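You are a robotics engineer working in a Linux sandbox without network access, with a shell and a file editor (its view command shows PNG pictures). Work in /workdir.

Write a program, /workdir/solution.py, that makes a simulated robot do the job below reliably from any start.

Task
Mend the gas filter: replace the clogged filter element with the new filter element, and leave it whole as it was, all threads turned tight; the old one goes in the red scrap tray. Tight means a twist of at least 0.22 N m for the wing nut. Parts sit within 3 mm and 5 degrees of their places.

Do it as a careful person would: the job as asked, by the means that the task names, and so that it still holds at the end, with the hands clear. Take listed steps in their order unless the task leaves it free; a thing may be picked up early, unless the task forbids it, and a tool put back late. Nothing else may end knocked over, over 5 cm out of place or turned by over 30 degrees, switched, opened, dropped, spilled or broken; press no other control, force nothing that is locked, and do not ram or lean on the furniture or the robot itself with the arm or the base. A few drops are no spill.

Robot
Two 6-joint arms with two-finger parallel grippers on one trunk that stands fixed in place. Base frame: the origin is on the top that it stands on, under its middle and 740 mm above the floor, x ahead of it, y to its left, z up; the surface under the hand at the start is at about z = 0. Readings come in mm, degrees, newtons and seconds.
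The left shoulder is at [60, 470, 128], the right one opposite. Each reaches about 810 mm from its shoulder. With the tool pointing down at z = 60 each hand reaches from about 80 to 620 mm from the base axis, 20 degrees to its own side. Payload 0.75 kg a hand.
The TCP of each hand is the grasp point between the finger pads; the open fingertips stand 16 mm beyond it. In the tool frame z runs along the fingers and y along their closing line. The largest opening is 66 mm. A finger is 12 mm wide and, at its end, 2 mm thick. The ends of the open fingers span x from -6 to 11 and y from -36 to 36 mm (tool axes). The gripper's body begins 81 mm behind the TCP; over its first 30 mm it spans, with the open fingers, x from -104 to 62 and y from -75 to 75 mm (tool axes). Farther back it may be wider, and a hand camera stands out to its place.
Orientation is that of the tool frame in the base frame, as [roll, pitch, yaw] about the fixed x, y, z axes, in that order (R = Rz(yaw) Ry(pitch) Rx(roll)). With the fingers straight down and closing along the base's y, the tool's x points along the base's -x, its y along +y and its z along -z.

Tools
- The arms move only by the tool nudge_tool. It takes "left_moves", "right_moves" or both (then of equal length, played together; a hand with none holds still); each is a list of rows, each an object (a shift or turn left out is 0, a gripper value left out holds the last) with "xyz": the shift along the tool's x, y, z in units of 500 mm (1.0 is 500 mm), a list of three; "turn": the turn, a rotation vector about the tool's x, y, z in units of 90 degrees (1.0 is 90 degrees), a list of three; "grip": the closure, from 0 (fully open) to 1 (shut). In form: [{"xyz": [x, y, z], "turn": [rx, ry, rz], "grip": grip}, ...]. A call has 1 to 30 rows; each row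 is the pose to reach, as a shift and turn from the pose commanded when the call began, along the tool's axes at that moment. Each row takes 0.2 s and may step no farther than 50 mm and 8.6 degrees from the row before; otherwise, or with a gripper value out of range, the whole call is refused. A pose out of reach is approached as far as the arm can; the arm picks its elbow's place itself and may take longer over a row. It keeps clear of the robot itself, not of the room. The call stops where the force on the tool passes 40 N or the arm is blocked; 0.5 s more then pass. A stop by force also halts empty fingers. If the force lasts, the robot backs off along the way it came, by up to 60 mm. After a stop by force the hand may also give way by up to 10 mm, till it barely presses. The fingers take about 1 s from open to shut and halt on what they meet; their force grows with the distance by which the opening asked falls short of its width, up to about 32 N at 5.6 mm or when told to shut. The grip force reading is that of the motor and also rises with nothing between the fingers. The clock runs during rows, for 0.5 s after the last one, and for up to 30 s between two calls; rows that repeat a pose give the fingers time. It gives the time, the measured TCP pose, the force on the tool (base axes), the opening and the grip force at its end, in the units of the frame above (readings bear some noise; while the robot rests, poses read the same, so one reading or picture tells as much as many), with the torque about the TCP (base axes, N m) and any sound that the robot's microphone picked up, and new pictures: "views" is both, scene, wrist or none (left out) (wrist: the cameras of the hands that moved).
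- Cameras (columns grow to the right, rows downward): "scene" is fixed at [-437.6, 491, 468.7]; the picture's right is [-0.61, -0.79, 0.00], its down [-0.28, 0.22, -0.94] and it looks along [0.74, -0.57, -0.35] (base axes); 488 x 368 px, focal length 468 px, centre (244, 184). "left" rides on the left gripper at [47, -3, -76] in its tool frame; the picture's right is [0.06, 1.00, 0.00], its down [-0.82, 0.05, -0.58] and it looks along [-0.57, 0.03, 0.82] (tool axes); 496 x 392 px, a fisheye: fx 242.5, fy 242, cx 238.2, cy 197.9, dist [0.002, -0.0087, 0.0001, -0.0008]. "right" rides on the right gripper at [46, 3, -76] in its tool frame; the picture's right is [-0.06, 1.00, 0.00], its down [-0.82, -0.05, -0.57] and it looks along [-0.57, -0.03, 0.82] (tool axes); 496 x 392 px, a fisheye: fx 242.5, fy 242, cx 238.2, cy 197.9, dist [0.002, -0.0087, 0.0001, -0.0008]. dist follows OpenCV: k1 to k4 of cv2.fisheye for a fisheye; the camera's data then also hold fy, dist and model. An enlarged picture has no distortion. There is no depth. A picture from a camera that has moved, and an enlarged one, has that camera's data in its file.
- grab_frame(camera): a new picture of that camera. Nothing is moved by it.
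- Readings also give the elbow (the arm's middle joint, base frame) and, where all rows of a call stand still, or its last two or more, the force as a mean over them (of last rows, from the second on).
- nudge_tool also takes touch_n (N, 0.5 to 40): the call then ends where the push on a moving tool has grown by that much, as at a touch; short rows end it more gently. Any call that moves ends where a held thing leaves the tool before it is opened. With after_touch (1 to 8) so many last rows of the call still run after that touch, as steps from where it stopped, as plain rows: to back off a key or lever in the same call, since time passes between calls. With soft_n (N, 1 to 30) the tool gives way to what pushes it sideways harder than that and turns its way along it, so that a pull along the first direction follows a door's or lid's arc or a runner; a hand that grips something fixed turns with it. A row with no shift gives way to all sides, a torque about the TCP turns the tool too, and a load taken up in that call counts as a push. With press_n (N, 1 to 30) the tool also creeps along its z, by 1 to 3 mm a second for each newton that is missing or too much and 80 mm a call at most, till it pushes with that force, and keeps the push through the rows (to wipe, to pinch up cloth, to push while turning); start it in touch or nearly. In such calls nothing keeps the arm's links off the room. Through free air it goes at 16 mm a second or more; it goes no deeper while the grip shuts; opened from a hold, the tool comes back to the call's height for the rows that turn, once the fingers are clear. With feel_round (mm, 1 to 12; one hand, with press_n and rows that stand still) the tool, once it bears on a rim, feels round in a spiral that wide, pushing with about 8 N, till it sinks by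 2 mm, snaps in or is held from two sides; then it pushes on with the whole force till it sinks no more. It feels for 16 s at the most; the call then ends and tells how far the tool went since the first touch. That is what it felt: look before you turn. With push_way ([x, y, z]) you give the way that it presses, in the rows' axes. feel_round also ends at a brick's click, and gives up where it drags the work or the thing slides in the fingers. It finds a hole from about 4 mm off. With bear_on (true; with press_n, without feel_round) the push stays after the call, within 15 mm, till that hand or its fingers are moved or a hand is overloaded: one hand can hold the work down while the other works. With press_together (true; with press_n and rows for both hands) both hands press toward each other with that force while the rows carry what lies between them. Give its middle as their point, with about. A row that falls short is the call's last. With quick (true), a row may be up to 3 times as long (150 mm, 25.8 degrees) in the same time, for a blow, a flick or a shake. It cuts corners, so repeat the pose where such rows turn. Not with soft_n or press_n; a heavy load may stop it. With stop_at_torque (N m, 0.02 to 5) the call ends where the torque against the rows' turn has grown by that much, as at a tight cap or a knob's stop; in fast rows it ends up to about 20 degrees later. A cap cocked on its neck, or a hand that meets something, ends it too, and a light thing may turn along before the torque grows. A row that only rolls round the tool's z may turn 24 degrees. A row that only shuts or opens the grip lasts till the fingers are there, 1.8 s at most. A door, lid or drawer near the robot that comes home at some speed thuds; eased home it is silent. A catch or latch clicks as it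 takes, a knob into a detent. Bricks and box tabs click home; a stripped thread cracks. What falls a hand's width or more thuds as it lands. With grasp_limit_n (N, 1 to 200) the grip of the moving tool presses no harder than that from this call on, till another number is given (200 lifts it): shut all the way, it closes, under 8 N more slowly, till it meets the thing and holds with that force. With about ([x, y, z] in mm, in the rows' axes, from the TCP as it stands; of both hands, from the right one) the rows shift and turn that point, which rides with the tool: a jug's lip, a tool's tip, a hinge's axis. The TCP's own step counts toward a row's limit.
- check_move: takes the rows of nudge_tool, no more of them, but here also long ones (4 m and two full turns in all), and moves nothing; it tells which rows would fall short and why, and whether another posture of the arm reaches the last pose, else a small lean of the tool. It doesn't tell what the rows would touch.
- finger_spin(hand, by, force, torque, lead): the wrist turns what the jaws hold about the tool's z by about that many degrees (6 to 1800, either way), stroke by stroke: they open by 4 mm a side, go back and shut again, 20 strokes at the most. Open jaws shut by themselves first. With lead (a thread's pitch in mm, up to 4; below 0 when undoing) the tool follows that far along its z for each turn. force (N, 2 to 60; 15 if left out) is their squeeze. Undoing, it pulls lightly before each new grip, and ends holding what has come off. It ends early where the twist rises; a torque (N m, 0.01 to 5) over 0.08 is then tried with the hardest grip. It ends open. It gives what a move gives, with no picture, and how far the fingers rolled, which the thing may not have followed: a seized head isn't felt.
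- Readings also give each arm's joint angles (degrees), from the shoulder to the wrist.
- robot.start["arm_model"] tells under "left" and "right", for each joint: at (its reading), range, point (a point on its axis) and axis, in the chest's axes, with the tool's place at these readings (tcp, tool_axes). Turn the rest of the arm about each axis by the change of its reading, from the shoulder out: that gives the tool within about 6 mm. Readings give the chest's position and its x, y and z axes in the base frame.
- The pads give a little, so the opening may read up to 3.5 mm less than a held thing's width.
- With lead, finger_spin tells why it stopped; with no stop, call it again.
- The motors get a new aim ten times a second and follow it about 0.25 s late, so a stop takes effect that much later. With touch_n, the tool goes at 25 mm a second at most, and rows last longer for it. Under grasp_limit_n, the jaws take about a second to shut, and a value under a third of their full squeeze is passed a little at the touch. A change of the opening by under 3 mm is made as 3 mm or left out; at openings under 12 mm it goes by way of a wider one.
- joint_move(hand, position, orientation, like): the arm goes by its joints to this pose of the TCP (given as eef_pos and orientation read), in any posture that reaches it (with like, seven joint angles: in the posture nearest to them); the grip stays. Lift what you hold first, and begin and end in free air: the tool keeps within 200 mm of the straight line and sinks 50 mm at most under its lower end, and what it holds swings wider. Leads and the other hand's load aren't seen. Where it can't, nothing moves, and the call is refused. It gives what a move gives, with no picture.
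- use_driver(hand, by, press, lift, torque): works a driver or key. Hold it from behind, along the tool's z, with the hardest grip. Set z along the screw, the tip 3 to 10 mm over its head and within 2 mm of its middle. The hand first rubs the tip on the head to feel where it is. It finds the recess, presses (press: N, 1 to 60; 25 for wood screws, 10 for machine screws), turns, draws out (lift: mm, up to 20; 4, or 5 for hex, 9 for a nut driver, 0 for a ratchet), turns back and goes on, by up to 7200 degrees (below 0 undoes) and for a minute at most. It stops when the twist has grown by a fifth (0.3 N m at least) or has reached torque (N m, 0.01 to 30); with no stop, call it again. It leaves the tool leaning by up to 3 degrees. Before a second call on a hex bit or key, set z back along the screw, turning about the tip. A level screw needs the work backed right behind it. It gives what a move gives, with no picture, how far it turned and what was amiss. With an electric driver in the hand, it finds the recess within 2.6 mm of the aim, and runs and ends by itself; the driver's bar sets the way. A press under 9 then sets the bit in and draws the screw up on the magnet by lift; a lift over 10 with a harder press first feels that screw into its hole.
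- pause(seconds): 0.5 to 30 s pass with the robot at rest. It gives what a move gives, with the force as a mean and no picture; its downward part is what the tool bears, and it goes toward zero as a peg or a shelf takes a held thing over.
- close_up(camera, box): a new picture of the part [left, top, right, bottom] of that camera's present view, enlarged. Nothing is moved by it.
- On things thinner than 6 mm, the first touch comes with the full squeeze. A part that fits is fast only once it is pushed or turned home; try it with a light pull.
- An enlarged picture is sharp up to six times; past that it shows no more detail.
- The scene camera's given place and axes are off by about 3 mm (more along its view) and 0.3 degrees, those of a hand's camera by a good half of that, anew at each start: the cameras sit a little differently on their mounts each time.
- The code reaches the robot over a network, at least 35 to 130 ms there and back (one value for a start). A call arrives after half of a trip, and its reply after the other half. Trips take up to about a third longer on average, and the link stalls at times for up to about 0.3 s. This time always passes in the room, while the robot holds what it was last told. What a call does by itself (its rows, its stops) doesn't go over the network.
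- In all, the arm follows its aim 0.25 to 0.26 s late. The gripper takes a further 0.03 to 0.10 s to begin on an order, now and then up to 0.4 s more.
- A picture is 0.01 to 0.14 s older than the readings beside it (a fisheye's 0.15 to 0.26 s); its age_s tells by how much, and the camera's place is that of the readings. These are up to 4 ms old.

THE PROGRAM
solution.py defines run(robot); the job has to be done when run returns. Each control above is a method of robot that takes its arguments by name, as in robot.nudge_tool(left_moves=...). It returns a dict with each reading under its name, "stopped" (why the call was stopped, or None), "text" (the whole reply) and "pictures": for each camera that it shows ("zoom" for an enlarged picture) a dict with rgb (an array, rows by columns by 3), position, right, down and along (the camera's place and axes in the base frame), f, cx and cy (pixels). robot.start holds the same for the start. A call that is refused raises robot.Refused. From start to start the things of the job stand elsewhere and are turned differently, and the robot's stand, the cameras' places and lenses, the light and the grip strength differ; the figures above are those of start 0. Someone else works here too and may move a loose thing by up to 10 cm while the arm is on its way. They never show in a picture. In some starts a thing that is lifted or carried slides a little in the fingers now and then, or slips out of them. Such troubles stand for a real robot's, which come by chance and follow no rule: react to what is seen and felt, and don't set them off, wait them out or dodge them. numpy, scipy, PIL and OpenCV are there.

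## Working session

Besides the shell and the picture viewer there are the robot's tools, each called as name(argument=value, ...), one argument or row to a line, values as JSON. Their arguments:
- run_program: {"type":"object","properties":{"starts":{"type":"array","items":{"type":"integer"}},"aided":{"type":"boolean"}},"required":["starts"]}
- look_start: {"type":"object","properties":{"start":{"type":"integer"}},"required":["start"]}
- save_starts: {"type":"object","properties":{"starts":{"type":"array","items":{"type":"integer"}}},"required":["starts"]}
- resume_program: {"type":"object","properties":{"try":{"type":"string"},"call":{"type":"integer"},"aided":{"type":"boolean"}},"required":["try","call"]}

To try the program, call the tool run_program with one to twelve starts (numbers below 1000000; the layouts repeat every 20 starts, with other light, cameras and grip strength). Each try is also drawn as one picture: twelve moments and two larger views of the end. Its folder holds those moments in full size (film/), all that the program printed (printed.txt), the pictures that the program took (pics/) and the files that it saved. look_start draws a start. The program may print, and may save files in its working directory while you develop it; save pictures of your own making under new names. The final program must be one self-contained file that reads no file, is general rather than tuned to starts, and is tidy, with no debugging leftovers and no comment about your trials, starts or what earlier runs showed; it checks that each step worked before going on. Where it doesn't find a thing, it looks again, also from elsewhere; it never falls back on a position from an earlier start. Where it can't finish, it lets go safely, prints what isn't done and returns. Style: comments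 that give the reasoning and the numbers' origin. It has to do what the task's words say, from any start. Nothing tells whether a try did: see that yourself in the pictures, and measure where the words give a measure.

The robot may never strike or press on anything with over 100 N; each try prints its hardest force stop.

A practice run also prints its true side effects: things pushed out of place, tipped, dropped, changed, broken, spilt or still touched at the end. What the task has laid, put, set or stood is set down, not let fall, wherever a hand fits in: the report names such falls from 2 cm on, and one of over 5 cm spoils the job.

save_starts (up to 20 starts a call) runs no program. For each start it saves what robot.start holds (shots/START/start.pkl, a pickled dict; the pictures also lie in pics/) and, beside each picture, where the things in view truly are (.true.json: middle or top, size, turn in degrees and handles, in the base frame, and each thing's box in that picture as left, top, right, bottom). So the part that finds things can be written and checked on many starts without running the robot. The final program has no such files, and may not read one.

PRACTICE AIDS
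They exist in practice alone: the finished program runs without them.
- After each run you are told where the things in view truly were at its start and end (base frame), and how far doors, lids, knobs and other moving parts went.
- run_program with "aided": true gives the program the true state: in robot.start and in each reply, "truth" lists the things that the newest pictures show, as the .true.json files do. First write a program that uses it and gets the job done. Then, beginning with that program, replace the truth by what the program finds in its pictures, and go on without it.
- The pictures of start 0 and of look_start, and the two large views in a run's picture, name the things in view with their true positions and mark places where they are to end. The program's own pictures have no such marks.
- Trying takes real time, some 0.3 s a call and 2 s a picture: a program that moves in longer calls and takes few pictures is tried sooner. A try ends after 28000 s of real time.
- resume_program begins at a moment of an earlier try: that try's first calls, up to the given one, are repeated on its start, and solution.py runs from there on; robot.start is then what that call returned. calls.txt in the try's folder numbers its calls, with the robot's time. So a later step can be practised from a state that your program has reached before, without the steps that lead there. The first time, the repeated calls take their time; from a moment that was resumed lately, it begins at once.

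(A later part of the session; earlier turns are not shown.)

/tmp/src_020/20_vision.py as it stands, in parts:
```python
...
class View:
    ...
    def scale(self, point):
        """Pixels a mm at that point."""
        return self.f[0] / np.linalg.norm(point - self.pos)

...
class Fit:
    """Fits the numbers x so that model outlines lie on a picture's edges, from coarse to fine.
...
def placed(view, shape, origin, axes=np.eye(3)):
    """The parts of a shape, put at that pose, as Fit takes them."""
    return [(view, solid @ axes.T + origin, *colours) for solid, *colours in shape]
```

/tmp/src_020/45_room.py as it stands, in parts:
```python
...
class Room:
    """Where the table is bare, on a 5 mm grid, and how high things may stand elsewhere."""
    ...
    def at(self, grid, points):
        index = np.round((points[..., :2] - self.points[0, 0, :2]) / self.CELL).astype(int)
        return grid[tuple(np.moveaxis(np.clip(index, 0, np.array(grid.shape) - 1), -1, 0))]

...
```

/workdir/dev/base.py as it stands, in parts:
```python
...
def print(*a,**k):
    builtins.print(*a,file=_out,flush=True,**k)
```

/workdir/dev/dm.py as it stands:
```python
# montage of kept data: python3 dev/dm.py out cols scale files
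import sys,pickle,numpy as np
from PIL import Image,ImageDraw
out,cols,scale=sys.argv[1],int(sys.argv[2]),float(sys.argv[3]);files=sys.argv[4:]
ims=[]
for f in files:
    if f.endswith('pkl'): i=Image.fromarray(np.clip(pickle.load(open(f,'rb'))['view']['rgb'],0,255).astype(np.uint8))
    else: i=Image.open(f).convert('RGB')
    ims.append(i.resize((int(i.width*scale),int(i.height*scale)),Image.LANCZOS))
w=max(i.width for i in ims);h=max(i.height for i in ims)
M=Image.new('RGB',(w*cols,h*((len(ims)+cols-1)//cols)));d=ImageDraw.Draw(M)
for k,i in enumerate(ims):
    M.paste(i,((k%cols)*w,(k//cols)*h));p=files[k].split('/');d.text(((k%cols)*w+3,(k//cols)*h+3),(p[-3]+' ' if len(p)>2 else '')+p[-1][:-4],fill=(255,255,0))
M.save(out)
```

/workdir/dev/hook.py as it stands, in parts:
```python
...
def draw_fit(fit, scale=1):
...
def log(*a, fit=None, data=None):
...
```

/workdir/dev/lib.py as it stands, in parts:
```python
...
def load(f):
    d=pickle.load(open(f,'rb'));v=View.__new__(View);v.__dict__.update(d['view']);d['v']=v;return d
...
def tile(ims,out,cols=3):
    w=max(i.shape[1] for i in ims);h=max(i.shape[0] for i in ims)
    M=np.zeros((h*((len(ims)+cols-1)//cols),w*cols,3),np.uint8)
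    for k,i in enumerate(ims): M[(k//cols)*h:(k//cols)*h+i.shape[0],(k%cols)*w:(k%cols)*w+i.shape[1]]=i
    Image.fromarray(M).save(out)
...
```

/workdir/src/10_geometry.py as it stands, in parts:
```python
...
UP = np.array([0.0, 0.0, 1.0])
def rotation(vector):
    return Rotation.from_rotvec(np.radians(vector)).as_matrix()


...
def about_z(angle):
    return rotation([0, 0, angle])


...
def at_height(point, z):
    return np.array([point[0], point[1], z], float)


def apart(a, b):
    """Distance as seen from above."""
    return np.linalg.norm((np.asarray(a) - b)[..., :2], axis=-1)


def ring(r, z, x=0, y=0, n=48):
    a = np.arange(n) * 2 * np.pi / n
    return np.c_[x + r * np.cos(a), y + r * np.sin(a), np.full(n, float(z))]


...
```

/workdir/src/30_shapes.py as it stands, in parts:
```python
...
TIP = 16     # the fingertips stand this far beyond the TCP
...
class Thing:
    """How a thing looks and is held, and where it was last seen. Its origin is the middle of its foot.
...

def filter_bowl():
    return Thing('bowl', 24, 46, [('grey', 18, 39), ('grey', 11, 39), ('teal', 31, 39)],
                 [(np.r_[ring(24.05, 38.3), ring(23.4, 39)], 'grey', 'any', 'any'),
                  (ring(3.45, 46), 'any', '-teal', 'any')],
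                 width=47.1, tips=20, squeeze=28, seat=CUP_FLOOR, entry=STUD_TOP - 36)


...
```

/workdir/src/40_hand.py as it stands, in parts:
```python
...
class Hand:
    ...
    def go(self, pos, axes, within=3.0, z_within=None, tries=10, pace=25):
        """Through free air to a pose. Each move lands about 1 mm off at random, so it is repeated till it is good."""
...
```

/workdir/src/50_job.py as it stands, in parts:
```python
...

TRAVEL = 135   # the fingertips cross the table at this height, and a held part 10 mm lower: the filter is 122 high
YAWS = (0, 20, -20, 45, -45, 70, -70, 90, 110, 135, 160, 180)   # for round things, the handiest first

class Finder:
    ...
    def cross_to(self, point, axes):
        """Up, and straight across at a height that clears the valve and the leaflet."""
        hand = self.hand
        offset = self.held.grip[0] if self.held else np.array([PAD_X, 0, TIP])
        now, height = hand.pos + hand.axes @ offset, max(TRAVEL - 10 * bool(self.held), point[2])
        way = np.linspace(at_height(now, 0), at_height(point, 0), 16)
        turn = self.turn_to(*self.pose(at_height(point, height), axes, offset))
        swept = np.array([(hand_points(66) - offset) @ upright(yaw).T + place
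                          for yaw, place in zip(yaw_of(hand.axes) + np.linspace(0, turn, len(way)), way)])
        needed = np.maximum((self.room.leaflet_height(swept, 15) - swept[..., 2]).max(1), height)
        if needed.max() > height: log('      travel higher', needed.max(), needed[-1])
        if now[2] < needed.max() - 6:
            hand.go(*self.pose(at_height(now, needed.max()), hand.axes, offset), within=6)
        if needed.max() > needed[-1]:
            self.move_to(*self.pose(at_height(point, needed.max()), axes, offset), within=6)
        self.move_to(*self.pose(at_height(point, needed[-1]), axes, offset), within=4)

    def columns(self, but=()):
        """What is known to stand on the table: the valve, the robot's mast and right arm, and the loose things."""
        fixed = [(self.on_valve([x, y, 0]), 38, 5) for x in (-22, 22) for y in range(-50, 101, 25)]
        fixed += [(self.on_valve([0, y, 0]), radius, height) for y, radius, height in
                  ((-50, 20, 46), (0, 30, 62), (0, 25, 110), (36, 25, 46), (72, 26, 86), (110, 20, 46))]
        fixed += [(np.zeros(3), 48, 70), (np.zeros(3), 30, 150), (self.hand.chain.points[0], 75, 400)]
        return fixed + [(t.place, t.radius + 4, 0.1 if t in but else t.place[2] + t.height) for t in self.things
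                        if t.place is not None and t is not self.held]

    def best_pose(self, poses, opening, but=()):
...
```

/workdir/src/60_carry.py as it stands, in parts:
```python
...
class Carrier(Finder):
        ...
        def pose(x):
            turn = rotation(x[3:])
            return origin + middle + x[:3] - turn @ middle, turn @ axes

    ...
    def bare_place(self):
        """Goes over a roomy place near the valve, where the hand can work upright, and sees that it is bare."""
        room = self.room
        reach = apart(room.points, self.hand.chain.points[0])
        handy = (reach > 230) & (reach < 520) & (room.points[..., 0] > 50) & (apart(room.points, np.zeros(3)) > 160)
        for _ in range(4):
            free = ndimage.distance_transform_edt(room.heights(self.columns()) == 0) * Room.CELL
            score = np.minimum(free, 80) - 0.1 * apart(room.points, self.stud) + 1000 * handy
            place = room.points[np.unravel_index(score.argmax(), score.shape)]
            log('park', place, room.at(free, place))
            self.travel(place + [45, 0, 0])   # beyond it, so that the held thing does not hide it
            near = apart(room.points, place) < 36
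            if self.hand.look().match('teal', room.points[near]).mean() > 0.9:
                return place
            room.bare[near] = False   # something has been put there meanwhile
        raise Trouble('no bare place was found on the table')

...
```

```bash
cd /workdir && cat src/70_job.py; cat dev/sum.py; cat dev/v.sh
```

```text
# ---------------------------------------------------------------- the job

TWIST = 0.36   # N m beyond the wrist's friction: the task asks for 0.22, and the reading is good to about 0.06


class Job(Carrier):
    """The steps of the job. Each goes on from wherever its thing is, so it can be begun again after a mishap."""

    # ---- the wing nut (M6, 1 mm a turn)

    def wind_back(self, way):
        """Rolls the open hand back for a stroke that tightens (way 1) or undoes the nut (-1); returns its axes.
        The hub slips in the jaws at 0.2 N m, so it gets the flats from which a wing comes to bear on a finger."""
        hand = self.hand
        roll = yaw_of(hand.axes) - (self.nut.yaw - way * FLAT)
        roll = wrap(hand.q[5] + roll + way * 78, 180) - way * 78 - hand.q[5]   # to within 168 of the wrist's middle
        axes = upright(yaw_of(hand.axes) - roll)
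        if abs(roll) > 5:
            hand.roll(roll)
        return axes

    def grip_nut(self, way):
        """Takes the nut on the stud by its hub."""
        hand, nut = self.hand, self.nut
        for _ in range(3):
            axes = self.wind_back(way)
            tips = at_height(self.stud, max(nut.place[2] + 0.7, NUT_SEAT + 2))   # clear of the washer
            hand.go(tips - axes @ [NUT_X, 0, TIP], axes, within=1.2, z_within=1.4, pace=8)
            if self.close_on(nut):
                return
            self.see_nut()
        raise Trouble('the wing nut could not be gripped')

    def see_nut(self):
        """Goes over the nut with open fingers and sees how its wings stand."""
        self.release_nut()
        self.travel(self.stud, upright(self.valve_yaw()))
        if not self.seen_on_stud(self.nut):
            raise Lost('the wing nut is not on the stud')

    def turn_nut(self, angle, **options):
        """Turns the held nut clockwise about its own axis. Tells whether the stroke was stopped."""
        hand, nut = self.hand, self.nut
        before = hand.q[5]
        stopped = hand.roll(angle, about=[*nut.grip[0][:2], 0], **options)
        nut.yaw -= hand.q[5] - before
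        nut.place = nut.place - UP * (hand.q[5] - before) / 360
        show(hand, '  rolled')
        return stopped

    def release_nut(self):
        self.held = None
        self.hand.set_opening(50)   # the wings span 36 mm, so the open fingers can go round them

    def pull_nut(self):
        """Pulls the held nut lightly upward, and tells whether it came off."""
        before = self.hand.pos[2]
        self.hand.press(4, UP, rows=8)
        show(self.hand, '  pulled %.1f' % (self.hand.pos[2] - before))
        self.nut.on_stud = self.hand.pos[2] < before + 5
        return not self.nut.on_stud

    def unscrew(self):
        hand, nut = self.hand, self.nut
        self.see_nut()
        self.wind_back(-1)
        self.sight_valve()   # the hand's error differs with the wrist's turn
        for _ in range(24):
            self.grip_nut(-1)
            stroke = min(180, hand.q[5] + 170)
            if abs(nut.place[2] + stroke / 360 - STUD_TOP) < 0.15:
                stroke -= 110   # never let go just at the thread's end, where the nut might fall
            self.turn_nut(-stroke)
            if nut.place[2] > STUD_TOP - 1.5 and self.pull_nut():
                return hand.go(hand.pos + UP * 10, hand.axes)
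            self.release_nut()
        raise Trouble('the wing nut does not come off')

    def start_thread(self):
        """Sets the held nut on the stud and gives it its first turns, till a light pull no longer lifts it."""
        hand, nut = self.hand, self.nut
        self.travel(self.stud)
        yaw = hand.q[0] + 130   # the wrist wound back for three quarters of a turn
        self.travel(self.stud, upright(yaw))
        for _ in range(5):
            self.move_to(*self.pose_of_held(at_height(self.stud, STUD_TOP + 8), yaw), within=1.5)
            self.sight_valve()
            self.check_grip()
            pos, axes = self.pose_of_held(at_height(self.stud, STUD_TOP), yaw)
            hand.go(pos + UP * 5, axes, within=0.6, z_within=1.5, pace=4)
            for height in (2, -2.5):   # slowly; the arm's give turns the last 3 mm into a push of 5 to 10 N
                hand.step(pos + UP * height, axes, pace=1)
                log('  over stud', self.foot() - at_height(self.stud, STUD_TOP), hand.force)
            nut.place, nut.yaw = at_height(self.stud, STUD_TOP), self.yaw_of_held()
            self.turn_nut(270, pace=16)
            hand.relax()
            if not self.pull_nut():
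                return
        raise Trouble('the wing nut would not start on its thread')

    def tighten(self, friction):
        """Turns on in small steps till the nut bears the full twist, in the mean of three readings at rest.
        Returns that twist, or None if the wrist came to its stop first."""
        hand, twists = self.hand, [0, 0]
        while hand.q[5] < 168:
            self.turn_nut(3)
            hand.rest(1)
            twists.append(hand.torque[2] - friction)
            if np.mean(twists[-3:]) > TWIST:
                log('  twists', np.array(twists), hand.opening)
                hand.roll(-3)   # unloads the fingers before they open
                return np.mean(twists[-3:])
        return None

    def screw_on(self):
        hand, nut = self.hand, self.nut
        if nut.on_stud:
            self.see_nut()
        else:
            if not self.held:
                self.take(nut)
            self.start_thread()
        friction = [0.06]   # the twist read while the nut runs free; this first value is its usual size
        for _ in range(24):
            self.release_nut()
            self.grip_nut(1)
            start, near_seat = hand.q[5], nut.place[2] < NUT_SEAT + 1.2
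            if not self.turn_nut(min(180, 170 - start), pace=8 if near_seat else 22.5, stop_at_torque=0.12):
                friction.append(hand.torque[2])
            elif nut.place[2] < NUT_SEAT + 1:   # six turns down: so all the parts under it are there and seated
                log('  idle', np.array(friction), 'left', nut.place[2] - NUT_SEAT)
                twist = self.tighten(np.median(friction))
                if twist:
                    print('The wing nut is tight, with a twist of about %.2f N m.' % twist)
                    return self.let_go()
                self.see_nut()
            elif hand.q[5] < start + 45:   # stiff from the start of a stroke, high on the thread: it is cocked
                self.unscrew()
                raise Blocked('the wing nut jams on its thread')
        raise Trouble('the wing nut turns without getting tight')

    # ---- the other parts

    def onto_stand(self):
        """The washer waits on its stand's peg, where the fingers can reach down past its thin edge."""
        stand, washer = self.stand, self.washer
        for _ in range(5):
            self.find(stand)
            _, axes = self.best_pose([self.pose_of_held(stand.place + UP * PEG_FOOT, yaw) for yaw in YAWS], 48, [stand])
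            self.travel(stand.place, axes)
            yaw = yaw_of(axes)   # 18 mm short of the peg, the washer does not hide the stand
            self.move_to(*self.pose_of_held(stand.place + UP * 45 - upright(yaw)[:, 0] * 18, yaw))
            self.check_grip()
            if (self.measure(stand, stand.place, 3)
                    and self.lower_over(stand.place, yaw, stand.place[2] + PEG_TOP, stand.place[2] + PEG_FOOT)):
                self.let_go()
                if not self.measure(washer, stand.place + UP * PEG_FOOT, 3):
                    raise Lost('the washer is not on its stand')
                return
        raise Trouble('the washer would not go onto its stand')

    def in_tray(self):
        """The clogged element shows in the tray as a patch that is dim and not red."""
        tray = self.tray
        view = self.view_of(tray)
        if not self.look_for(tray, view):
            self.find(tray)
            view = self.view_of(tray)
        places = np.mgrid[-52:53:4, -36:37:4, 20:21].reshape(3, -1).T @ about_z(tray.yaw).T + tray.place
        patches = places[:, None] + np.r_[ring(5, 0, n=8), ring(11, 0, n=16)]
        share = (view.match('-red', patches) * view.match('dark brown', patches)).mean(1).max()
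        log('in tray', share, data=keep_data(view, (tray.place, tray.yaw)))
        return share > 0.5

    def scrap(self):
        """Sets the clogged element down in the tray; where the tray is far, the hand leans to reach it."""
        old, tray = self.old, self.tray
        if not self.held:
            if not old.on_stud and self.in_tray():
                return
            self.take(old)
        for _ in range(4):
            self.find(tray)
            floor = at_height(tray.place, 4)
            _, axes = self.best_pose([self.pose(floor, upright(yaw), old.grip[0]) for yaw in YAWS], 54, [tray])
            self.travel(floor, axes)
            self.check_grip()
            self.move_to(*self.pose(floor + UP * 60, axes, old.grip[0]), within=5)
            share = self.hand.look().match('teal', floor + ring(38, 0)).mean()
            log('  tray below', share)
            if share < 0.1:   # the tray is still there
                rim = old.radius * np.sin(np.radians(lean_of(axes)))   # leaning, it lands on its edge
                self.set_down(floor + UP * rim - axes @ old.grip[0], axes)
                if not self.in_tray():
                    raise Lost('the clogged element is not in the tray')
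                old.place = None
                return
        raise Trouble('the scrap tray does not stay in its place')

    def take_off(self, thing):
        """Takes the nut, the washer or the bowl off the filter and puts it by."""
        if not self.held:
            if thing is self.nut and thing.on_stud:
                self.unscrew()
            else:
                self.take(thing)
        if thing is self.washer:
            self.onto_stand()
        else:
            self.park()

    def put_on(self, thing):
        """Puts the new element, the bowl or the washer over the stud, and sees that it sits on its seat."""
        yaw = self.valve_yaw()
        for _ in range(5):
            if not self.held:
                if thing.on_stud and thing.place[2] < thing.seat + 3:
                    thing.place = at_height(self.stud, thing.seat)
                    return
                self.take(thing)
            self.travel(self.stud, upright(yaw))
            self.move_to(*self.pose_of_held(at_height(self.stud, STUD_TOP + 8), yaw), within=1.5)
            self.sight_valve()
            self.check_grip()
            if self.lower_over(self.stud, yaw, thing.entry, thing.seat):
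                self.let_go()
                if not self.seen_on_stud(thing):
                    raise Lost('the %s is not on the stud' % thing.name)
        raise Trouble('the %s would not go onto its seat' % thing.name)

    # ---- the whole

    def recover(self, thing):
        """After a mishap: backs off, and finds out whether the thing is still held, on the stud or elsewhere."""
        hand = self.hand
        if self.held and thing.on_stud:
            self.release_nut()
        hand.step(hand.pos + UP * 20, hand.axes, pace=5)
        if self.held:
            if self.still_held():
                return
            hand.set_opening(0)
            if hand.opening > 2:
                return self.lay_down()
            thing.place, self.held = self.foot(), None
        hand.set_opening(66)
        if apart(thing.place, self.stud) < 30:
            self.travel(self.stud, upright(self.valve_yaw()))
            if self.seen_on_stud(thing):
                return
        if thing.place[2] > PEG_TOP + 5:   # it has fallen: `find` begins its search below that place
            thing.place = at_height(thing.place, 0)

    def see_through(self, thing, step):
        """Does a step; where the hand is blocked or the thing slips, it recovers and begins the step again."""
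        for attempt in range(6):
            try:
                if attempt:
                    self.recover(thing)
                return step()
            except (Blocked, Lost) as trouble:
                mishap = trouble
                log('MISHAP', str(trouble))
                peek(self)
        raise mishap

    def withdraw(self):
        """Puts down whatever is still held, and takes the hand up and away from the filter."""
        if self.held and self.held.on_stud:
            self.release_nut()
        elif self.held:
            try:
                self.lay_down()
            except Trouble:   # then on whatever is below; a press goes 80 mm at most
                for _ in range(3):
                    self.hand.press(4, -UP, rows=25)
                self.held = None
        self.hand.set_opening(66)
        if self.stud is not None:
            self.travel(at_height(self.stud, 230) - [0, 80, 0])

    def mend(self):
        nut, washer, bowl = self.nut, self.washer, self.bowl
        todo = [('take the wing nut off', nut, lambda: self.take_off(nut)),
                ('take the washer off', washer, lambda: self.take_off(washer)),
                ('take the bowl off', bowl, lambda: self.take_off(bowl)),
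                ('put the clogged element in the scrap tray', self.old, self.scrap),
                ('put the new element in', self.new, lambda: self.put_on(self.new)),
                ('put the bowl back', bowl, lambda: self.put_on(bowl)),
                ('put the washer back', washer, lambda: self.put_on(washer)),
                ('screw the wing nut on tight', nut, self.screw_on)]
        try:
            self.prepare()
            self.survey([self.new, self.stand, self.tray])
            while todo:
                log('=====', todo[0][0])
                self.see_through(*todo[0][1:])
                peek(self)
                todo.pop(0)
            print('The filter is mended.')
        except (Trouble, self.robot.Refused) as trouble:
            log(traceback.format_exc())
            peek(self)
            print('Stopped: %s. Not done: %s.' % (trouble, '; '.join(what for what, *_ in todo)))
        try:
            self.withdraw()
        except (Trouble, self.robot.Refused) as trouble:
            print('The hand could not be cleared away: %s.' % trouble)


import sys,glob,re,numpy as np
for d in sorted(glob.glob('/workdir/runs/%s_start*'%sys.argv[1]),key=lambda d:int(d.split('start')[1])):
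    L=open(d+'/dbg.txt').read();out=[]
    for m in re.finditer(r'\[(\d+)\] grip ([a-z ]+) \[(.*?)\]',L):
        x=list(map(float,m.group(3).split()))
        if abs(x[2])>2.5 or abs(x[0])>2.5 or abs(x[4])>4: out.append('slide[%s] %s %.1f %.1f %.0f'%(m.group(1),m.group(2),x[0],x[2],x[4]))
    out+=['%s %s'%m for m in re.findall(r'(\[\d+\]) (MISHAP.*)',L)]
    out+=['lean%s %s'%m for m in re.findall(r'(\[\d+\]) best_pose \S+ lean (\S+) score',L) if float(m[1])>5][1:]
    out+=['score%s %s'%m for m in re.findall(r'(\[\d+\]) best_pose \S+ lean \S+ score (\S+)',L) if float(m[1])<1]
    out+=['n_lower %d'%(int(k)+1) for k in re.findall(r'lower (\d+) ',L) if int(k) in (5,11)]
    out+=['over %s'%x for x in re.findall(r'over (-?[\d.]+) pos',L) if abs(float(x))>3.5]
    out+=['tray %s/%s'%(re.findall(r'tray below (\S+)',L),re.findall(r'in tray (\S+)',L))]
    out+=['left '+x for x in re.findall(r' left (-?[\d.]+)',L)]
    out+=['%s×%d'%(k,L.count(k)) for k in ('  miss ',"robot's body",'passed its limit','out of reach','spot ') if L.count(k)>(12 if k in('  miss ','spot ') else 0)]
    print(d.split('start')[1],'; '.join(out).replace("'",''))
# view a run's log: sh dev/v.sh runs/NNN_startS [from-pattern]
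cut -c1-230 $1/dbg.txt | sed 's/ fits\/\([0-9]*\)_[a-z_]*.jpg/ f\1/; s/ data\/\([0-9]*\)_[a-z_]*.pkl/ d\1/' | grep -v "rolled\|shut on wing\|errors" | sed -n "/${2:-.}/,\$p"
```

```bash
cd /workdir && sh dev/v.sh runs/023_start52 "take the bowl off" | head -60; sed -n 215,240p runs/023_start52/calls.txt | cut -c1-250
```

```text
[207] ===== take the bowl off 
[211] sight [-0.03 -0.17  0.01 -0.07 -0.03  0.02] [231  31   7  20  24  20  18  12   0] [0.15 0.2  0.11 0.07 0.06 0.03] f034
[219]   shut on bowl pos [ 170.31 -154.99   90.53] rot [ 0.13 -0.08  1.86] F [ 1.  -0.3 -0.3] T [ 0.    0.02 -0.03] w 47.2 25.3 q6 69.34 t 268.9 
[226]     [-0.48 -0.15  0.48 -0.02 -0.44 -0.93] [179  20] [-0.86 -0.1   0.93  0.06 -1.14  0.96] [198  18] 
[226] grip bowl [-0.48 -0.15  0.48 -0.02 -0.44 -0.93] origin [ 2.01 -0.14 37.01] [179  20] [0.84 0.62] [0.08 0.04 0.1  0.16 0.19 1.02] f035 d036
[226] park [ 245. -290.    0.] 65.0 
[228]   >> nudge_tool stopped in row 1 (right hand): the held thing left the tool; the commanded pose is now the measured one ['stopped in row 1 (right hand): the held thing left the tool; the commanded pose is now the measured on
[228] MISHAP a part slipped out of the fingers 
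[236] sight [ 0.13  0.04 -0.08 -0.09 -0.07  0.05] [224  29   9  21  26  20  17  12   0] [0.15 0.2  0.11 0.07 0.06 0.03] f037
[238] on_stud bowl [ 0.14 -0.    7.87] [20  7] [0.1  0.23] f038 d039
[244] measure bowl [ 174.23 -157.99   -0.13   -8.44] [ 1.46  0.43 -0.13] [14  5] [0.08 0.19] [0.27 0.19 0.85 5.11] f040 d041
[244]   spot bowl [ 140.57 -201.14    0.  ] 0.43 
[244]   spot bowl [ 207.43 -154.86    0.  ] 0.41 
[244]   spot bowl [336.   -98.29   0.  ] 0.33 
[246] measure bowl [ 141.28 -201.99   -0.09    6.64] [ 0.71 -0.85 -0.09] [22  1] [0.13 0.04] [0.1  0.18 0.56 5.21] f042 d043
[248] measure bowl [ 206.29 -155.26   -0.03   -8.42] [-1.14 -0.41 -0.03] [9 0] [0.05 0.  ] [0.59 0.15 1.05 6.42] f044 d045
[250] measure bowl [335.45 -98.3    0.04  -3.28] [-0.55 -0.01  0.04] [12  0] [0.08 0.  ] [1.19 0.37 1.08 3.47] f046 d047
[255] survey 0  d048
[255]   spot bowl [377.14  66.29   0.  ] 0.49 
[255]   spot bowl [ 186.86 -196.      0.  ] 0.45 
[255]   spot bowl [130.29 -52.     0.  ] 0.45 
[257] measure bowl [377.11  65.56   0.03   0.21] [-0.03 -0.72  0.03] [9 1] [0.06 0.05] [0.92 0.4  1.18 2.87] f049 d050
[259] measure bowl [ 186.24 -195.82   -0.07   -8.65] [-0.62  0.18 -0.07] [27  0] [0.19 0.  ] [0.18 0.46 0.91 3.69] f051 d052
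[261] measure bowl [130.79 -52.77  -0.03  -0.43] [ 0.51 -0.77 -0.03] [12  3] [0.07 0.12] [0.12 0.13 0.99 5.3 ] f053 d054
[264] survey 1  d055
[264]   spot bowl [ 320.57 -288.57    0.  ] 0.49 
[264]   spot bowl [ 202.29 -196.      0.  ] 0.46 
[264]   spot bowl [197.14 -57.14   0.  ] 0.42 
[266] measure bowl [ 320.77 -288.03   -0.02    7.76] [ 0.2   0.54 -0.02] [6 4] [0.04 0.2 ] [0.36 0.61 1.18 5.6 ] f056 d057
[268] measure bowl [ 202.64 -195.34    0.14   -1.24] [0.36 0.66 0.14] [18  1] [0.1  0.04] [0.19 0.24 0.89 5.51] f058 d059
[270] measure bowl [197.18 -56.75  -0.15   2.66] [ 0.04  0.4  -0.15] [14  3] [0.07 0.1 ] [0.18 0.22 0.82 3.74] f060 d061
[274] survey 2  d062
[274]   spot bowl [ 140.57 -211.43    0.  ] 0.5 
[274]   spot bowl [ 320.57 -298.86    0.  ] 0.5 
[274]   spot bowl [ 197.14 -211.43    0.  ] 0.46 
[276] measure bowl [ 141.38 -211.32   -0.16    9.86] [ 0.81  0.1  -0.16] [16  1] [0.11 0.05] [0.14 0.19 1.   6.05] f063 d064
[278] measure bowl [ 319.88 -298.87    0.06   -2.17] [-0.7  -0.02  0.06] [15  5] [0.1  0.23] [0.51 0.18 1.06 5.33] f065 d066
[280] measure bowl [ 196.73 -210.36    0.13    0.96] [-0.42  1.07  0.13] [10  4] [0.06 0.17] [0.23 0.22 1.14 5.61] f067 d068
[283] survey 3  d069
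[283]   spot bowl [   1.71 -211.43    0.  ] 0.47 
[283]   spot bowl [ 197.14 -206.29    0.  ] 0.46 
[283]   spot bowl [ 42.86 -10.86   0.  ] 0.45 
[285] measure bowl [  -0.21 -212.57   -0.07    6.44] [-1.92 -1.14 -0.07] [9 1] [0.06 0.05] [0.67 0.17 1.13 6.92] f070 d071
[287] measure bowl [ 195.66 -207.1    -0.35    1.02] [-1.49 -0.81 -0.35] [23  5] [0.15 0.23] [0.11 0.22 0.98 4.24] f072 d073
[289] measure bowl [ 45.39 -11.39  -0.01  -1.43] [ 2.53 -0.53 -0.01] [8 4] [0.06 0.19] [ 0.6   0.55  1.1  10.44] f074 d075
[292] survey 4  d076
[292]   spot bowl [192. -52.   0.] 0.43 
[292]   spot bowl [ 37.71 -16.     0.  ] 0.39 
[292]   spot bowl [135.43 -52.     0.  ] 0.36 
[294] measure bowl [191.96 -52.11  -0.2   -0.03] [-0.04 -0.11 -0.2 ] [16  7] [0.09 0.28] [0.14 0.1  0.97 4.22] f077 d078
[296] measure bowl [ 37.02 -15.94   0.02  -1.34] [-0.69  0.06  0.02] [15  1] [0.11 0.05] [0.69 0.21 0.99 8.92] f079 d080
[298] measure bowl [136.59 -52.66  -0.26   1.48] [ 1.16 -0.66 -0.26] [10  3] [0.07 0.13] [0.25 0.18 1.1  7.82] f081 d082
[303] survey 5  d083
[303]   spot bowl [ 325.71 -298.86    0.  ] 0.56 
[303]   spot bowl [ 300.   -478.86    0.  ] 0.56 
[303]   spot bowl [ 156. -412.    0.] 0.39 
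[305] measure bowl [ 326.7  -298.44    0.01   -0.06] [0.99 0.42 0.01] [ 9 11] [0.05 0.46] [0.21 0.14 1.02 9.44] f084 d085
[307] measure bowl [ 299.42 -480.58   -0.07    8.24] [-0.58 -1.72 -0.07] [10  1] [0.07 0.05] [0.21 0.71 1.11 6.47] f086 d087
[309] measure bowl [ 155.57 -412.62   -0.11    1.41] [-0.43 -0.62 -0.11] [8 1] [0.06 0.05] [ 0.42  0.51  1.14 10.14] f088 d089
[313] survey 6  d090
215 265.2 s nudge_tool
216 266.0 s nudge_tool
217 266.8 s nudge_tool
218 267.5 s nudge_tool
219 268.9 s nudge_tool
220 270.2 s nudge_tool
221 271.6 s nudge_tool
222 273.0 s nudge_tool
223 274.1 s nudge_tool
224 275.1 s nudge_tool
225 276.1 s pause
226 276.2 s close_up
227 277.9 s nudge_tool
228 279.5 s nudge_tool
229 281.0 s nudge_tool
230 282.1 s pause
231 282.1 s close_up
232 282.9 s nudge_tool
233 284.5 s nudge_tool
234 285.5 s nudge_tool
235 286.5 s pause
236 286.6 s close_up
237 287.8 s pause
238 287.8 s close_up
239 288.7 s nudge_tool
240 289.5 s nudge_tool
```

```bash
cd /workdir && sh dev/v.sh runs/023_start44 "take the bowl off" | grep -v "^\[[0-9]*\]     \[" | head -60; grep leaflet runs/023_start44/dbg.txt
```

```text
[204] ===== take the bowl off 
[208] sight [-0.26  0.1  -0.01 -0.    0.05  0.01] [235  27  10  18  27  17  18  11   0] [0.14 0.21 0.11 0.07 0.06 0.03] f033
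[213]   shut on bowl pos [ 181.19 -111.64   89.71] rot [ 0.08 -0.27  1.69] F [0.9 3.6 1.5] T [-0.18  0.13 -0.02] w 47.1 27.8 q6 70.84 t 273.9 
[220] grip bowl [ 0.01 -0.16  0.19  0.1  -0.63 -1.04] origin [ 3.88 -0.2  35.88] [177  23] [0.82 0.72] [0.08 0.04 0.09 0.16 0.17 1.  ] f034 d035
[220] park [ 330. -270.    0.] 80.0 
[220]       travel higher 190.12 190.12 
[225]   >> check_move None ['right hand would fall short: row 1 (row 1: joint 6 at its end (1 is at the shoulder); short by 45.0 mm and 40.0 degrees; another posture of the arm reaches the last pose)'] 
[225]       may_go right hand would fall short: row 1 (row 1: joint 6 at its end (1 is at the shoulder); short by 45.0 mm and 40.0 degrees; another posture of the arm reaches the last pose) 
[225] best_pose -180.0 lean 0.4 score 0.0 0.0 
[225]       travel higher 190.12 163.12 
[230] grip bowl [ 0.01  0.04  0.07 -0.05  0.02 -0.15] origin [ 3.89 -0.14 35.95] [188  31] [0.89 0.97] [0.07 0.05 0.09 0.16 0.17 1.02] f036 d037
[232]   set down, foot [ 330.83 -269.65    0.08], over 0.1 pos [ 326.62 -269.63   35.99] rot [ -0.81   0.36 179.77] F [-2.6 -0.7 12.9] T [-0.01  0.24 -0.12] w 47.1 28.1 q6 -140.68 t 302.3 
[237] measure bowl [ 330.   -269.63   -1.82  180.25] [-0.83  0.01 -1.82] [175  15] [0.96 0.56] [0.03 0.02 0.08 1.08] f038 d039
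[237] ===== put the clogged element in the scrap tray 
[237]       travel higher 183.0 135.0 
[243] sight [ 0.09  0.15 -0.04 -0.06 -0.    0.03] [246  24  42  23  27  18  18  11   0] [0.14 0.18 0.1  0.06 0.06 0.03] f040
[248]   shut on clogged element pos [ 181.72 -111.27   84.92] rot [ 0.14 -0.18  1.14] F [0.6 3.2 1.6] T [-0.2   0.14 -0.08] w 33.2 13.3 q6 71.23 t 324.5 
[255] grip clogged element [-0.02 -0.03  0.47  0.11 -0.09 -0.9 ] origin [ 4.55 -0.06 31.38] [163] [0.68] [0.07 0.02 0.11 0.11 0.22 1.33] f041 d042
[259]   tray (97.8022689819336, 204.13856506347656) (103.53922271728516, 107.04597473144531) 
[262]       miss 2 [ 0.69  4.27 -8.11] [ 3.8 14.7  7.5] [ 76.61  24.61  37.    -3.92 118.4   75.72] 
[263]       miss 3 [-0.05  2.74 -7.79] [-0.4 -4.3 -1.3] [ 76.65  24.57  37.14  -4.14 117.84  75.77] 
[266] survey 0  d043
[266]   tray (108.93498229980469, 178.864501953125) (113.42696380615234, 146.74476623535156) 
[267]   >> check_move None ['every row is in reach'] 
[267] best_pose -43.58 lean 18.0 score 8.0 8.0 
[271] grip clogged element [-0.06 -0.07  0.11 -0.11  0.14  0.71] origin [ 4.53 -0.1  31.48] [172] [0.73] [0.06 0.03 0.09 0.15 0.21 1.41] f044 d045
[275]   tray below 0.0 
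[278]   set down, foot [107.1  182.12   6.41], over -3.0 pos [109.75 169.    35.26] rot [ 18.29   6.28 -44.59] F [ 0.7 15.7  8.3] T [-0.17  0.08 -0.04] w 33.3 13.8 q6 130.57 t 362.8 
[286]   tray (107.3370361328125, 179.15371704101562) (114.12674713134766, 155.175048828125) 
[286] in tray 0.95  d046
[286] ===== put the new element in 
[293] measure new element [ 169.14 -250.72   -0.52    0.66] [-0.99  0.55  1.14] [144  90 163] [1.   1.   0.96] [0.03 0.01 0.13 1.05] f047 d048
[294]   >> check_move None ['every row is in reach'] 
[294] best_pose -70.0 lean 0.0 score 35.0 35.0 
[298] measure new element [ 169.06 -251.     -0.13    1.19] [-0.08 -0.28  0.39] [152  95 163] [1.   1.   0.86] [0.01 0.03 0.06 0.99] f049 d050
[302]   shut on new element pos [ 170.03 -254.07   31.45] rot [  0.1   -0.04 -69.68] F [1.7 2.6 0.5] T [-0.11  0.09 -0.04] w 33.1 13.6 q6 135.14 t 395.8 
[305] grip new element [-0.29 -0.09 -0.14 -0.1  -0.34  0.03] origin [ 2.82 -0.06 31.45] [188 117 170] [1.   1.   0.71] [0.02 0.02 0.04 0.06 0.05 0.76] f051 d052
[310] sight [-0.02  0.22 -0.11 -0.08  0.03 -0.03] [209  24  15  24  27  18  18  12   0] [0.15 0.2  0.11 0.07 0.06 0.03] f053
[312] grip new element [ 0.07  0.03 -0.04 -0.01  0.03 -0.02] origin [ 2.9  -0.03 31.41] [187 116   0] [1. 1. 0.] [0.08 0.04 0.08 0.15 0.17 0.92] f054 d055
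[315]   over pin [ 0.24 -0.26  2.06] 
[316]   lower 0 [ 1.07 -1.74  0.37] F [0.9 1.3 3.3] w 33.1 
[317]   lower 1 [ 0.86 -0.07 -2.52] F [0.6 0.  3.2] w 33.1 
[318]   on [-1.1   1.38 44.11] F [0.7 1.1 2.6] w 33.1 
[319]   on [-0.59 -0.7  36.33] F [0.2 0.4 2.9] w 33.1 
[320]   on [ 0.14  0.59 28.41] F [-0.2  1.8  3.5] w 33.1 
[321]   on [ 0.35 -0.62 20.65] F [0.2 0.  3.4] w 33.1 
[322]   on [ 1.03 -0.3  13.18] F [0.3 0.5 3. ] w 33.1 
[323]   on [-0.07  0.46  4.14] F [0.5 0.9 3.7] w 33.1 
[324]   on [-0.23  0.11 -0.33] F [-1.1  1.2  7.8] w 33.1 
[328] sight [0.05 0.13 0.13 0.04 0.   0.04] [187  28  36  16   6  18  17   9   0] [0.15 0.16 0.1  0.07 0.08 0.03] f056
[330] on_stud new element [-0.11  0.33 -0.6 ] [156  89] [0.97 0.89] f057 d058
[330] ===== put the bowl back 
[331]       travel higher 183.0 183.0 
[337] measure bowl [ 332.27 -268.97   -4.78  180.43] [ 2.27  0.67 -2.97] [178  15] [1.   0.58] [0.03 0.02 0.17 1.09] f059 d060
[338]   >> check_move None ['every row is in reach'] 
[338] best_pose -70.0 lean 10.0 score 5.0 5.0 
[338]       travel higher 183.0 172.31 
[344] measure bowl [ 331.35 -270.49   -1.81  179.49] [-0.92 -1.52  2.98] [194  17] [1.   0.59] [0.02 0.02 0.07 0.97] f061 d062
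[349]   shut on bowl pos [ 334.14 -276.37   33.86] rot [  5.92   8.51 -69.74] F [-0.3 -0.4 -0.6] T [ 0.01 -0.03  0.  ] w 47.0 28.1 q6 92.66 t 448.4 
[352] grip bowl [ 0.35 -0.14 -0.96  0.02 -0.3  -0.26] origin [ 0.59 -0.13 35.27] [228  17] [1.   0.49] [0.06 0.04 0.05 0.2  0.2  0.73] f063 d064
[42] leaflet 1.33 (array([270,  30,   0]), np.float64(-3.0000000000000004)) 
```

```bash
cd /workdir && ls runs/023_start52 runs/023_start52/film | head -40; grep -n "held thing" runs/023_start52/dbg.txt | cut -c1-700; python3 dev/dm.py /tmp/a.png 3 1 runs/023_start52/fits/035_grip.jpg runs/023_start52/fits/037_sight.jpg runs/023_start52/fits/038_on_stud.jpg
```

```text
runs/023_start52:
calls.txt
data
dbg.txt
film
film.png
fits
pics
printed.txt
solution.py

runs/023_start52/film:
00_0s.png
01_26s.png
02_44s.png
03_72s.png
04_94s.png
05_112s.png
06_142s.png
07_169s.png
08_210s.png
09_260s.png
10_304s.png
11_372s.png
91:[228]   >> nudge_tool stopped in row 1 (right hand): the held thing left the tool; the commanded pose is now the measured one ['stopped in row 1 (right hand): the held thing left the tool; the commanded pose is now the measured one'] 
```

View /tmp/a.png

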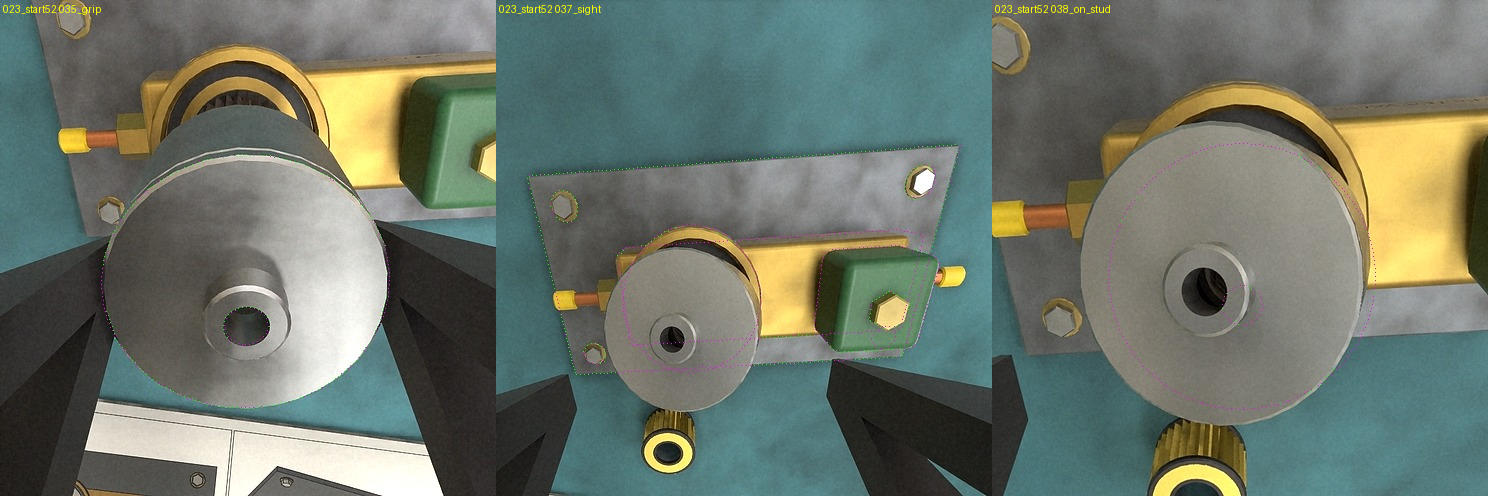

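```bash
cd /workdir && sh dev/v.sh runs/023_start45 "put the clogged" | sed -n '1,/put the new/p' | grep -v "^\[[0-9]*\]     \[" | cut -c1-200 | head -40; echo; grep -n -B8 -A4 "MISHAP" runs/023_start74/dbg.txt | cut -c1-260; cat runs/023_start52/printed.txt
```

```text
[244] ===== put the clogged element in the scrap tray 
[248] sight [-0.22 -0.13  0.07  0.03 -0.02  0.03] [241  25  41  25  28  18  18  11   0] [0.14 0.18 0.1  0.07 0.06 0.03] f042
[257]   shut on clogged element pos [211.68 -55.03  84.92] rot [-0.22  0.04  4.75] F [-1.4 -2.8 -0.3] T [ 0.19 -0.05 -0.02] w 33.3 13.3 q6 63.96 t 307.1 
[264] grip clogged element [-0.49 -0.04  0.21  0.06 -0.03 -0.34] origin [ 2.32 -0.06 31.13] [164] [0.69] [0.06 0.02 0.09 0.12 0.22 1.16] f043 d044
[268]   tray (78.33185577392578, 283.2585144042969) (124.99293518066406, 93.57112884521484) 
[273] survey 0  d045
[273]   tray (83.67200469970703, 235.47372436523438) (152.4175567626953, 113.84857177734375) 
[274]   >> check_move None ['every row is in reach'] 
[274] best_pose -17.4 lean 32.0 score -13.0 -13.0 
[277] grip clogged element [ 0.01  0.01 -0.07  0.04  0.04 -0.02] origin [ 2.34 -0.06 31.07] [186] [0.78] [0.06 0.02 0.09 0.11 0.22 1.1 ] f046 d047
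[280]   tray below 0.0 
[282]   set down, foot [ 84.2  240.74  10.74], over -2.6 pos [ 85.9  223.22  36.44] rot [ 32.79   4.67 -19.26] F [ 1.1 10.2  8. ] T [-0.24  0.09  0.03] w 33.4 13.4 q6 105.96 t 338.8 
[289]   tray (86.16607666015625, 224.89132690429688) (150.36553955078125, 118.38131713867188) 
[289] in tray 1.0  d048
[289] ===== put the new element in 

66-[176]   wings 138.0 37.39 15.44 
67-[176] measure wing nut [150.83 -70.27   0.62 137.93] [ 0.   -0.14  0.62] [50 30 17 27] [0.72 1.   0.71 0.9 ] [0.13 0.07 0.38 0.16] fits/022_measure.jpg data/023_measure.pkl
68-[176] ===== take the washer off 
69-[180] sight [-0.23 -0.12 -0.06  0.06 -0.    0.05] [228  30   9  22  25  19  17  12   0] [0.15 0.19 0.11 0.07 0.06 0.03] fits/024_sight.jpg
70-[186]   shut on washer pos [282.16  33.74 109.2 ] rot [ 0.    0.18 -2.88] F [ 4.6 11.1  1.6] T [-0.09  0.12  0.01] w 20.8 32.3 q6 69.71 t 243.3 
71-[190]     [ 0.06 -0.11  0.   -0.31  0.62  0.75] [167] [ 0.13 -0.11 -0.15 -0.3   1.03 -0.23] [171] 
72-[190] grip washer [ 0.06 -0.11  0.   -0.31  0.62  0.75] origin [ 3.33 -0.11  9.21] [167] [0.88] [0.05 0.01 0.11 0.22 0.27 1.17] fits/025_grip.jpg data/026_grip.pkl
73-[191]   >> nudge_tool stopped in row 3 (right hand): the force on the tool passed its limit at 40 N (the readings are from after the stop); the commanded pose is now the measured one ['stopped in row 3 (right hand): the force on the tool passed its limit at
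74:[191] MISHAP the hand met something on its way 
75-[194]     [ 0.06  0.04 -0.22 -0.17  0.26  0.27] [159] [ 0.09  0.04 -0.28 -0.16  0.42  0.62] [159] 
76-[194] grip washer [ 0.06  0.04 -0.22 -0.17  0.26  0.27] origin [ 3.39 -0.07  8.99] [159] [0.85] [0.05 0.01 0.11 0.22 0.27 1.16] fits/027_grip.jpg data/028_grip.pkl
77-[199] measure washer stand [ 328.02 -209.52   -0.45   -2.68] [-0.89 -0.9   0.91] [191] [0.98] [0.04 0.03 0.16 0.08] fits/029_measure.jpg data/030_measure.pkl
78-[200]   >> check_move None ['every row is in reach'] 
Stopped: not found: bowl. Not done: take the bowl off; put the clogged element in the scrap tray; put the new element in; put the bowl back; put the washer back; screw the wing nut on tight.
```

```bash
cd /workdir && cat dev/lib.py; ls runs/023_start52/data | head -20; du -sh runs; df -h /workdir | tail -1
```

```text
import sys,os,glob,pickle,json
import numpy as np
_src=''.join(open(f).read() for f in sorted(glob.glob('/workdir/src/*.py')))+open('/workdir/dev/hook.py').read()
exec(compile(_src,'src','exec'),globals())
def load(f):
    d=pickle.load(open(f,'rb'));v=View.__new__(View);v.__dict__.update(d['view']);d['v']=v;return d
def draw(v,solids,scale=2,col=(255,0,255),im=None,crop=None):
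    if im is None: im=cv2.resize(np.clip(v.rgb,0,255).astype(np.uint8),None,fx=scale,fy=scale,interpolation=cv2.INTER_CUBIC)
    for V in solids:
        a,b,t=Edges._outline(v,V)
        for p in v.project(V[a]*(1-t)+V[b]*t):
            if np.abs(p).max()<2000: cv2.circle(im,tuple(int(x) for x in np.round((p+.5)*scale-.5)),1 if scale>1 else 0,col,-1)
    return im
def tile(ims,out,cols=3):
    w=max(i.shape[1] for i in ims);h=max(i.shape[0] for i in ims)
    M=np.zeros((h*((len(ims)+cols-1)//cols),w*cols,3),np.uint8)
    for k,i in enumerate(ims): M[(k//cols)*h:(k//cols)*h+i.shape[0],(k%cols)*w:(k%cols)*w+i.shape[1]]=i
    Image.fromarray(M).save(out)
def crop(im,v,P,half,scale):
    u=((v.project(P)[0]+.5)*scale).astype(int);x0=max(u[0]-half,0);y0=max(u[1]-half,0)
    return im[y0:y0+2*half,x0:x0+2*half]
009_survey.pkl
011_measure.pkl
013_measure.pkl
014_survey.pkl
015_survey.pkl
016_survey.pkl
020_grip.pkl
022_measure.pkl
025_grip.pkl
027_measure.pkl
029_grip.pkl
031_measure.pkl
033_measure.pkl
036_grip.pkl
039_on_stud.pkl
041_measure.pkl
043_measure.pkl
045_measure.pkl
047_measure.pkl
048_survey.pkl
7.8G	runs
/dev/vda        252G  9.6G   72G  12% /
```

```bash
cd /workdir && cat > dev/e_bowl.py <<'EOF'
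exec(open('/workdir/dev/lib.py').read())
import re
items=[]
for d in sorted(glob.glob('runs/023_start*')):
    if d.endswith('52'): continue
    L=open(d+'/dbg.txt').read()
    for m in list(re.finditer(r'(measure|on_stud) bowl \[(.*?)\].*?(data/\S+)',L))[:4]:
        D=load(d+'/'+m.group(3)); x=np.array(list(map(float,m.group(2).split())))
        g=np.array(D['extra'],float)
        if m.group(1)=='measure': g=at_height(g,0)
        items.append((m.group(1),D['v'],g))
shapes={'old':[(np.r_[ring(24.05, 38.3), ring(23.4, 39)], 'grey', 'any', 'any'),(ring(3.45, 46), 'any', '-teal', 'any')],
 'top':[(ring(23.4, 39), 'grey', 'any', 'any'),(ring(3.45, 46), 'any', '-teal', 'any')],
 'mid':[(ring(23.6, 39), 'grey', 'any', 'any'),(ring(3.45, 46), 'any', '-teal', 'any')]}
for n,sh in shapes.items():
    out={}
    for kind,v,g in items:
        sigma=3
        reaches = [max(2, int(mm * v.scale(g))) for mm in (0.7 * 6, 0.4 * 6, 1.2, 0.6)] + [2]
        f=Fit(lambda x: placed(v,sh,x),g,[6,6,1.2],reaches)
        key=kind+('far' if np.linalg.norm(v.pos-g)>200 else 'near')
        out.setdefault(key,[]).append([f.x[2]-g[2],*f.shares])
    for k,a in out.items(): a=np.array(a);print(n,k,len(a),'dz',a[:,0].mean().round(2),a[:,0].std().round(2),a[:,0].min().round(1),a[:,0].max().round(1),'shares',a[:,1:].mean(0),a[:,1:].min(0))
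EOF
python3 dev/e_bowl.py
```

```text
old measurenear 23 dz -1.46 0.84 -2.6 0.1 shares [0.86 0.67] [0. 0.]
old measurefar 12 dz -4.13 1.55 -6.3 0.0 shares [0.92 0.56] [0. 0.]
old on_studnear 9 dz -1.89 0.65 -2.6 -0.8 shares [0.85 0.51] [0.78 0.24]
top measurenear 23 dz 0.41 0.74 -1.3 2.5 shares [0.88 0.88] [0. 0.]
top measurefar 12 dz 0.07 0.95 -1.7 1.6 shares [0.92 0.92] [0. 0.]
top on_studnear 9 dz 0.3 0.52 -0.2 1.5 shares [0.88 0.65] [0.82 0.52]
mid measurenear 23 dz -0.4 0.64 -1.1 1.5 shares [0.87 0.84] [0. 0.]
mid measurefar 12 dz -1.42 1.02 -3.4 0.0 shares [0.92 0.91] [0. 0.]
mid on_studnear 9 dz -0.61 0.57 -1.2 0.6 shares [0.87 0.64] [0.79 0.52]
```

```bash
cd /workdir && python3 - <<'EOF'
import re
def sub(f,a,b):
    s=open(f).read(); assert s.count(a)==1,(f,a,s.count(a)); open(f,'w').write(s.replace(a,b))
sub('src/30_shapes.py','''def filter_bowl():
    return Thing('bowl', 24, 46, [('grey', 18, 39), ('grey', 11, 39), ('teal', 31, 39)],
                 [(np.r_[ring(24.05, 38.3), ring(23.4, 39)], 'grey', 'any', 'any'),
                  (ring(3.45, 46), 'any', '-teal', 'any')],
''','''def filter_bowl():
    """Its side mirrors the table too: the rim of its flat roof and the hole in its boss are used."""
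    return Thing('bowl', 24, 46, [('grey', 18, 39), ('grey', 11, 39), ('teal', 31, 39)],
                 [(ring(23.45, 39), 'grey', 'any', 'any'), (ring(3.45, 46), 'any', '-teal', 'any')],
''')
sub('src/50_job.py','''TRAVEL = 135   # the fingertips cross the table at this height, and a held part 10 mm lower: the filter is 122 high
''','''TRAVEL = 135   # the fingertips, or a held part's foot, cross the table at this height: the filter is 122 high
''')
sub('src/50_job.py','''        now, height = hand.pos + hand.axes @ offset, max(TRAVEL - 10 * bool(self.held), point[2])
''','''        now, height = hand.pos + hand.axes @ offset, max(TRAVEL + max(TIP - offset[2], 0), point[2])
''')
sub('src/50_job.py','''        if now[2] < needed.max() - 6:
            hand.go(*self.pose(at_height(now, needed.max()), hand.axes, offset), within=6)
''','''        if now[2] < needed.max() - 5:
            hand.go(*self.pose(at_height(now, needed.max()), hand.axes, offset), within=5)
''')
sub('src/50_job.py','''        return fixed + [(t.place, t.radius + 4, 0.1 if t in but else t.place[2] + t.height) for t in self.things
                        if t.place is not None and t is not self.held]
''','''        if self.tray.place is not None:   # its walls
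            rim = [[x, y, 0] for x in range(-70, 71, 5) for y in range(-55, 56, 5) if abs(x) == 70 or abs(y) == 55]
            fixed += [(point, 5, 30) for point in np.array(rim) @ about_z(self.tray.yaw).T + self.tray.place]
        return fixed + [(t.place, t.radius + 4, 0.1 if t in but else t.place[2] + t.height) for t in self.things
                        if t.place is not None and t is not self.held]
''')
sub('src/60_carry.py','''            free = ndimage.distance_transform_edt(room.heights(self.columns()) == 0) * Room.CELL
            score = np.minimum(free, 80) - 0.1 * apart(room.points, self.stud) + 1000 * handy
''','''            # The open fingers need 70 mm round them; the hand's body, 80 mm up, needs 130 from all that is as tall.
            heights = room.heights(self.columns())
            free, roomy = (ndimage.distance_transform_edt(heights <= top) * Room.CELL for top in (0, 80))
            score = np.minimum(free, 70) + 0.5 * np.minimum(roomy, 130) - 0.1 * apart(room.points, self.stud)
            score += 1000 * handy
''')
sub('src/60_carry.py',"log('park', place, room.at(free, place))","log('park', place, room.at(free, place), room.at(roomy, place))")
EOF
cat > dev/e_hang.py <<'EOF'
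exec(open('/workdir/dev/lib.py').read())
D=load('runs/023_start52/data/039_on_stud.pkl');v=D['v'];seat=np.array(D['extra'])
t=filter_bowl();ims=[]
for up in (0,8,16,24,32):
    g=seat+UP*up;sigma=6
    reaches = [max(2, int(mm * v.scale(g))) for mm in (0.7 * sigma, 0.4 * sigma, 1.2, 0.6)] + [2]
    f=Fit(lambda x: placed(v,t.shape,x),g,[6,6,1.2],reaches)
    print(up,f.x-seat,f.hits,f.shares)
    f=Fit(lambda x: placed(v,t.shape,x[:3]+[0,0,39]-rotation([*x[3:],0])@[0,0,39],rotation([*x[3:],0])),[*g,0,0],[6,6,4,5,5],[int(8*v.scale(g))]+reaches)
    print('   tilt',f.x[:3]-seat,f.x[3:],f.hits,f.shares)
    ims.append(draw_fit(f))
tile(ims,'/tmp/a.png',5)
EOF
python3 dev/e_hang.py
```

```text
0 [ 0.01 -0.89  0.18] [38 10] [0.19 0.33]
   tilt [-3.16 -2.87 10.14] [ 1.68 -4.69] [51 11] [0.24 0.33]
8 [-0.13 -1.48  8.23] [31 10] [0.15 0.32]
   tilt [-5.27 -4.22 20.64] [ 12.73 -11.86] [219  27] [0.95 0.75]
16 [-1.39 -3.24 17.06] [100   9] [0.46 0.27]
   tilt [-5.28 -4.23 20.67] [ 12.78 -11.83] [219  26] [0.95 0.72]
24 [-1.76 -0.78 22.91] [16  6] [0.07 0.17]
   tilt [-5.28 -4.23 20.68] [ 12.8  -11.82] [219  26] [0.95 0.72]
32 [-0.71 -0.9  31.94] [20  0] [0.08 0.  ]
   tilt [-0.93 -1.   31.53] [ 0.74 -1.99] [20  4] [0.08 0.11]
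```

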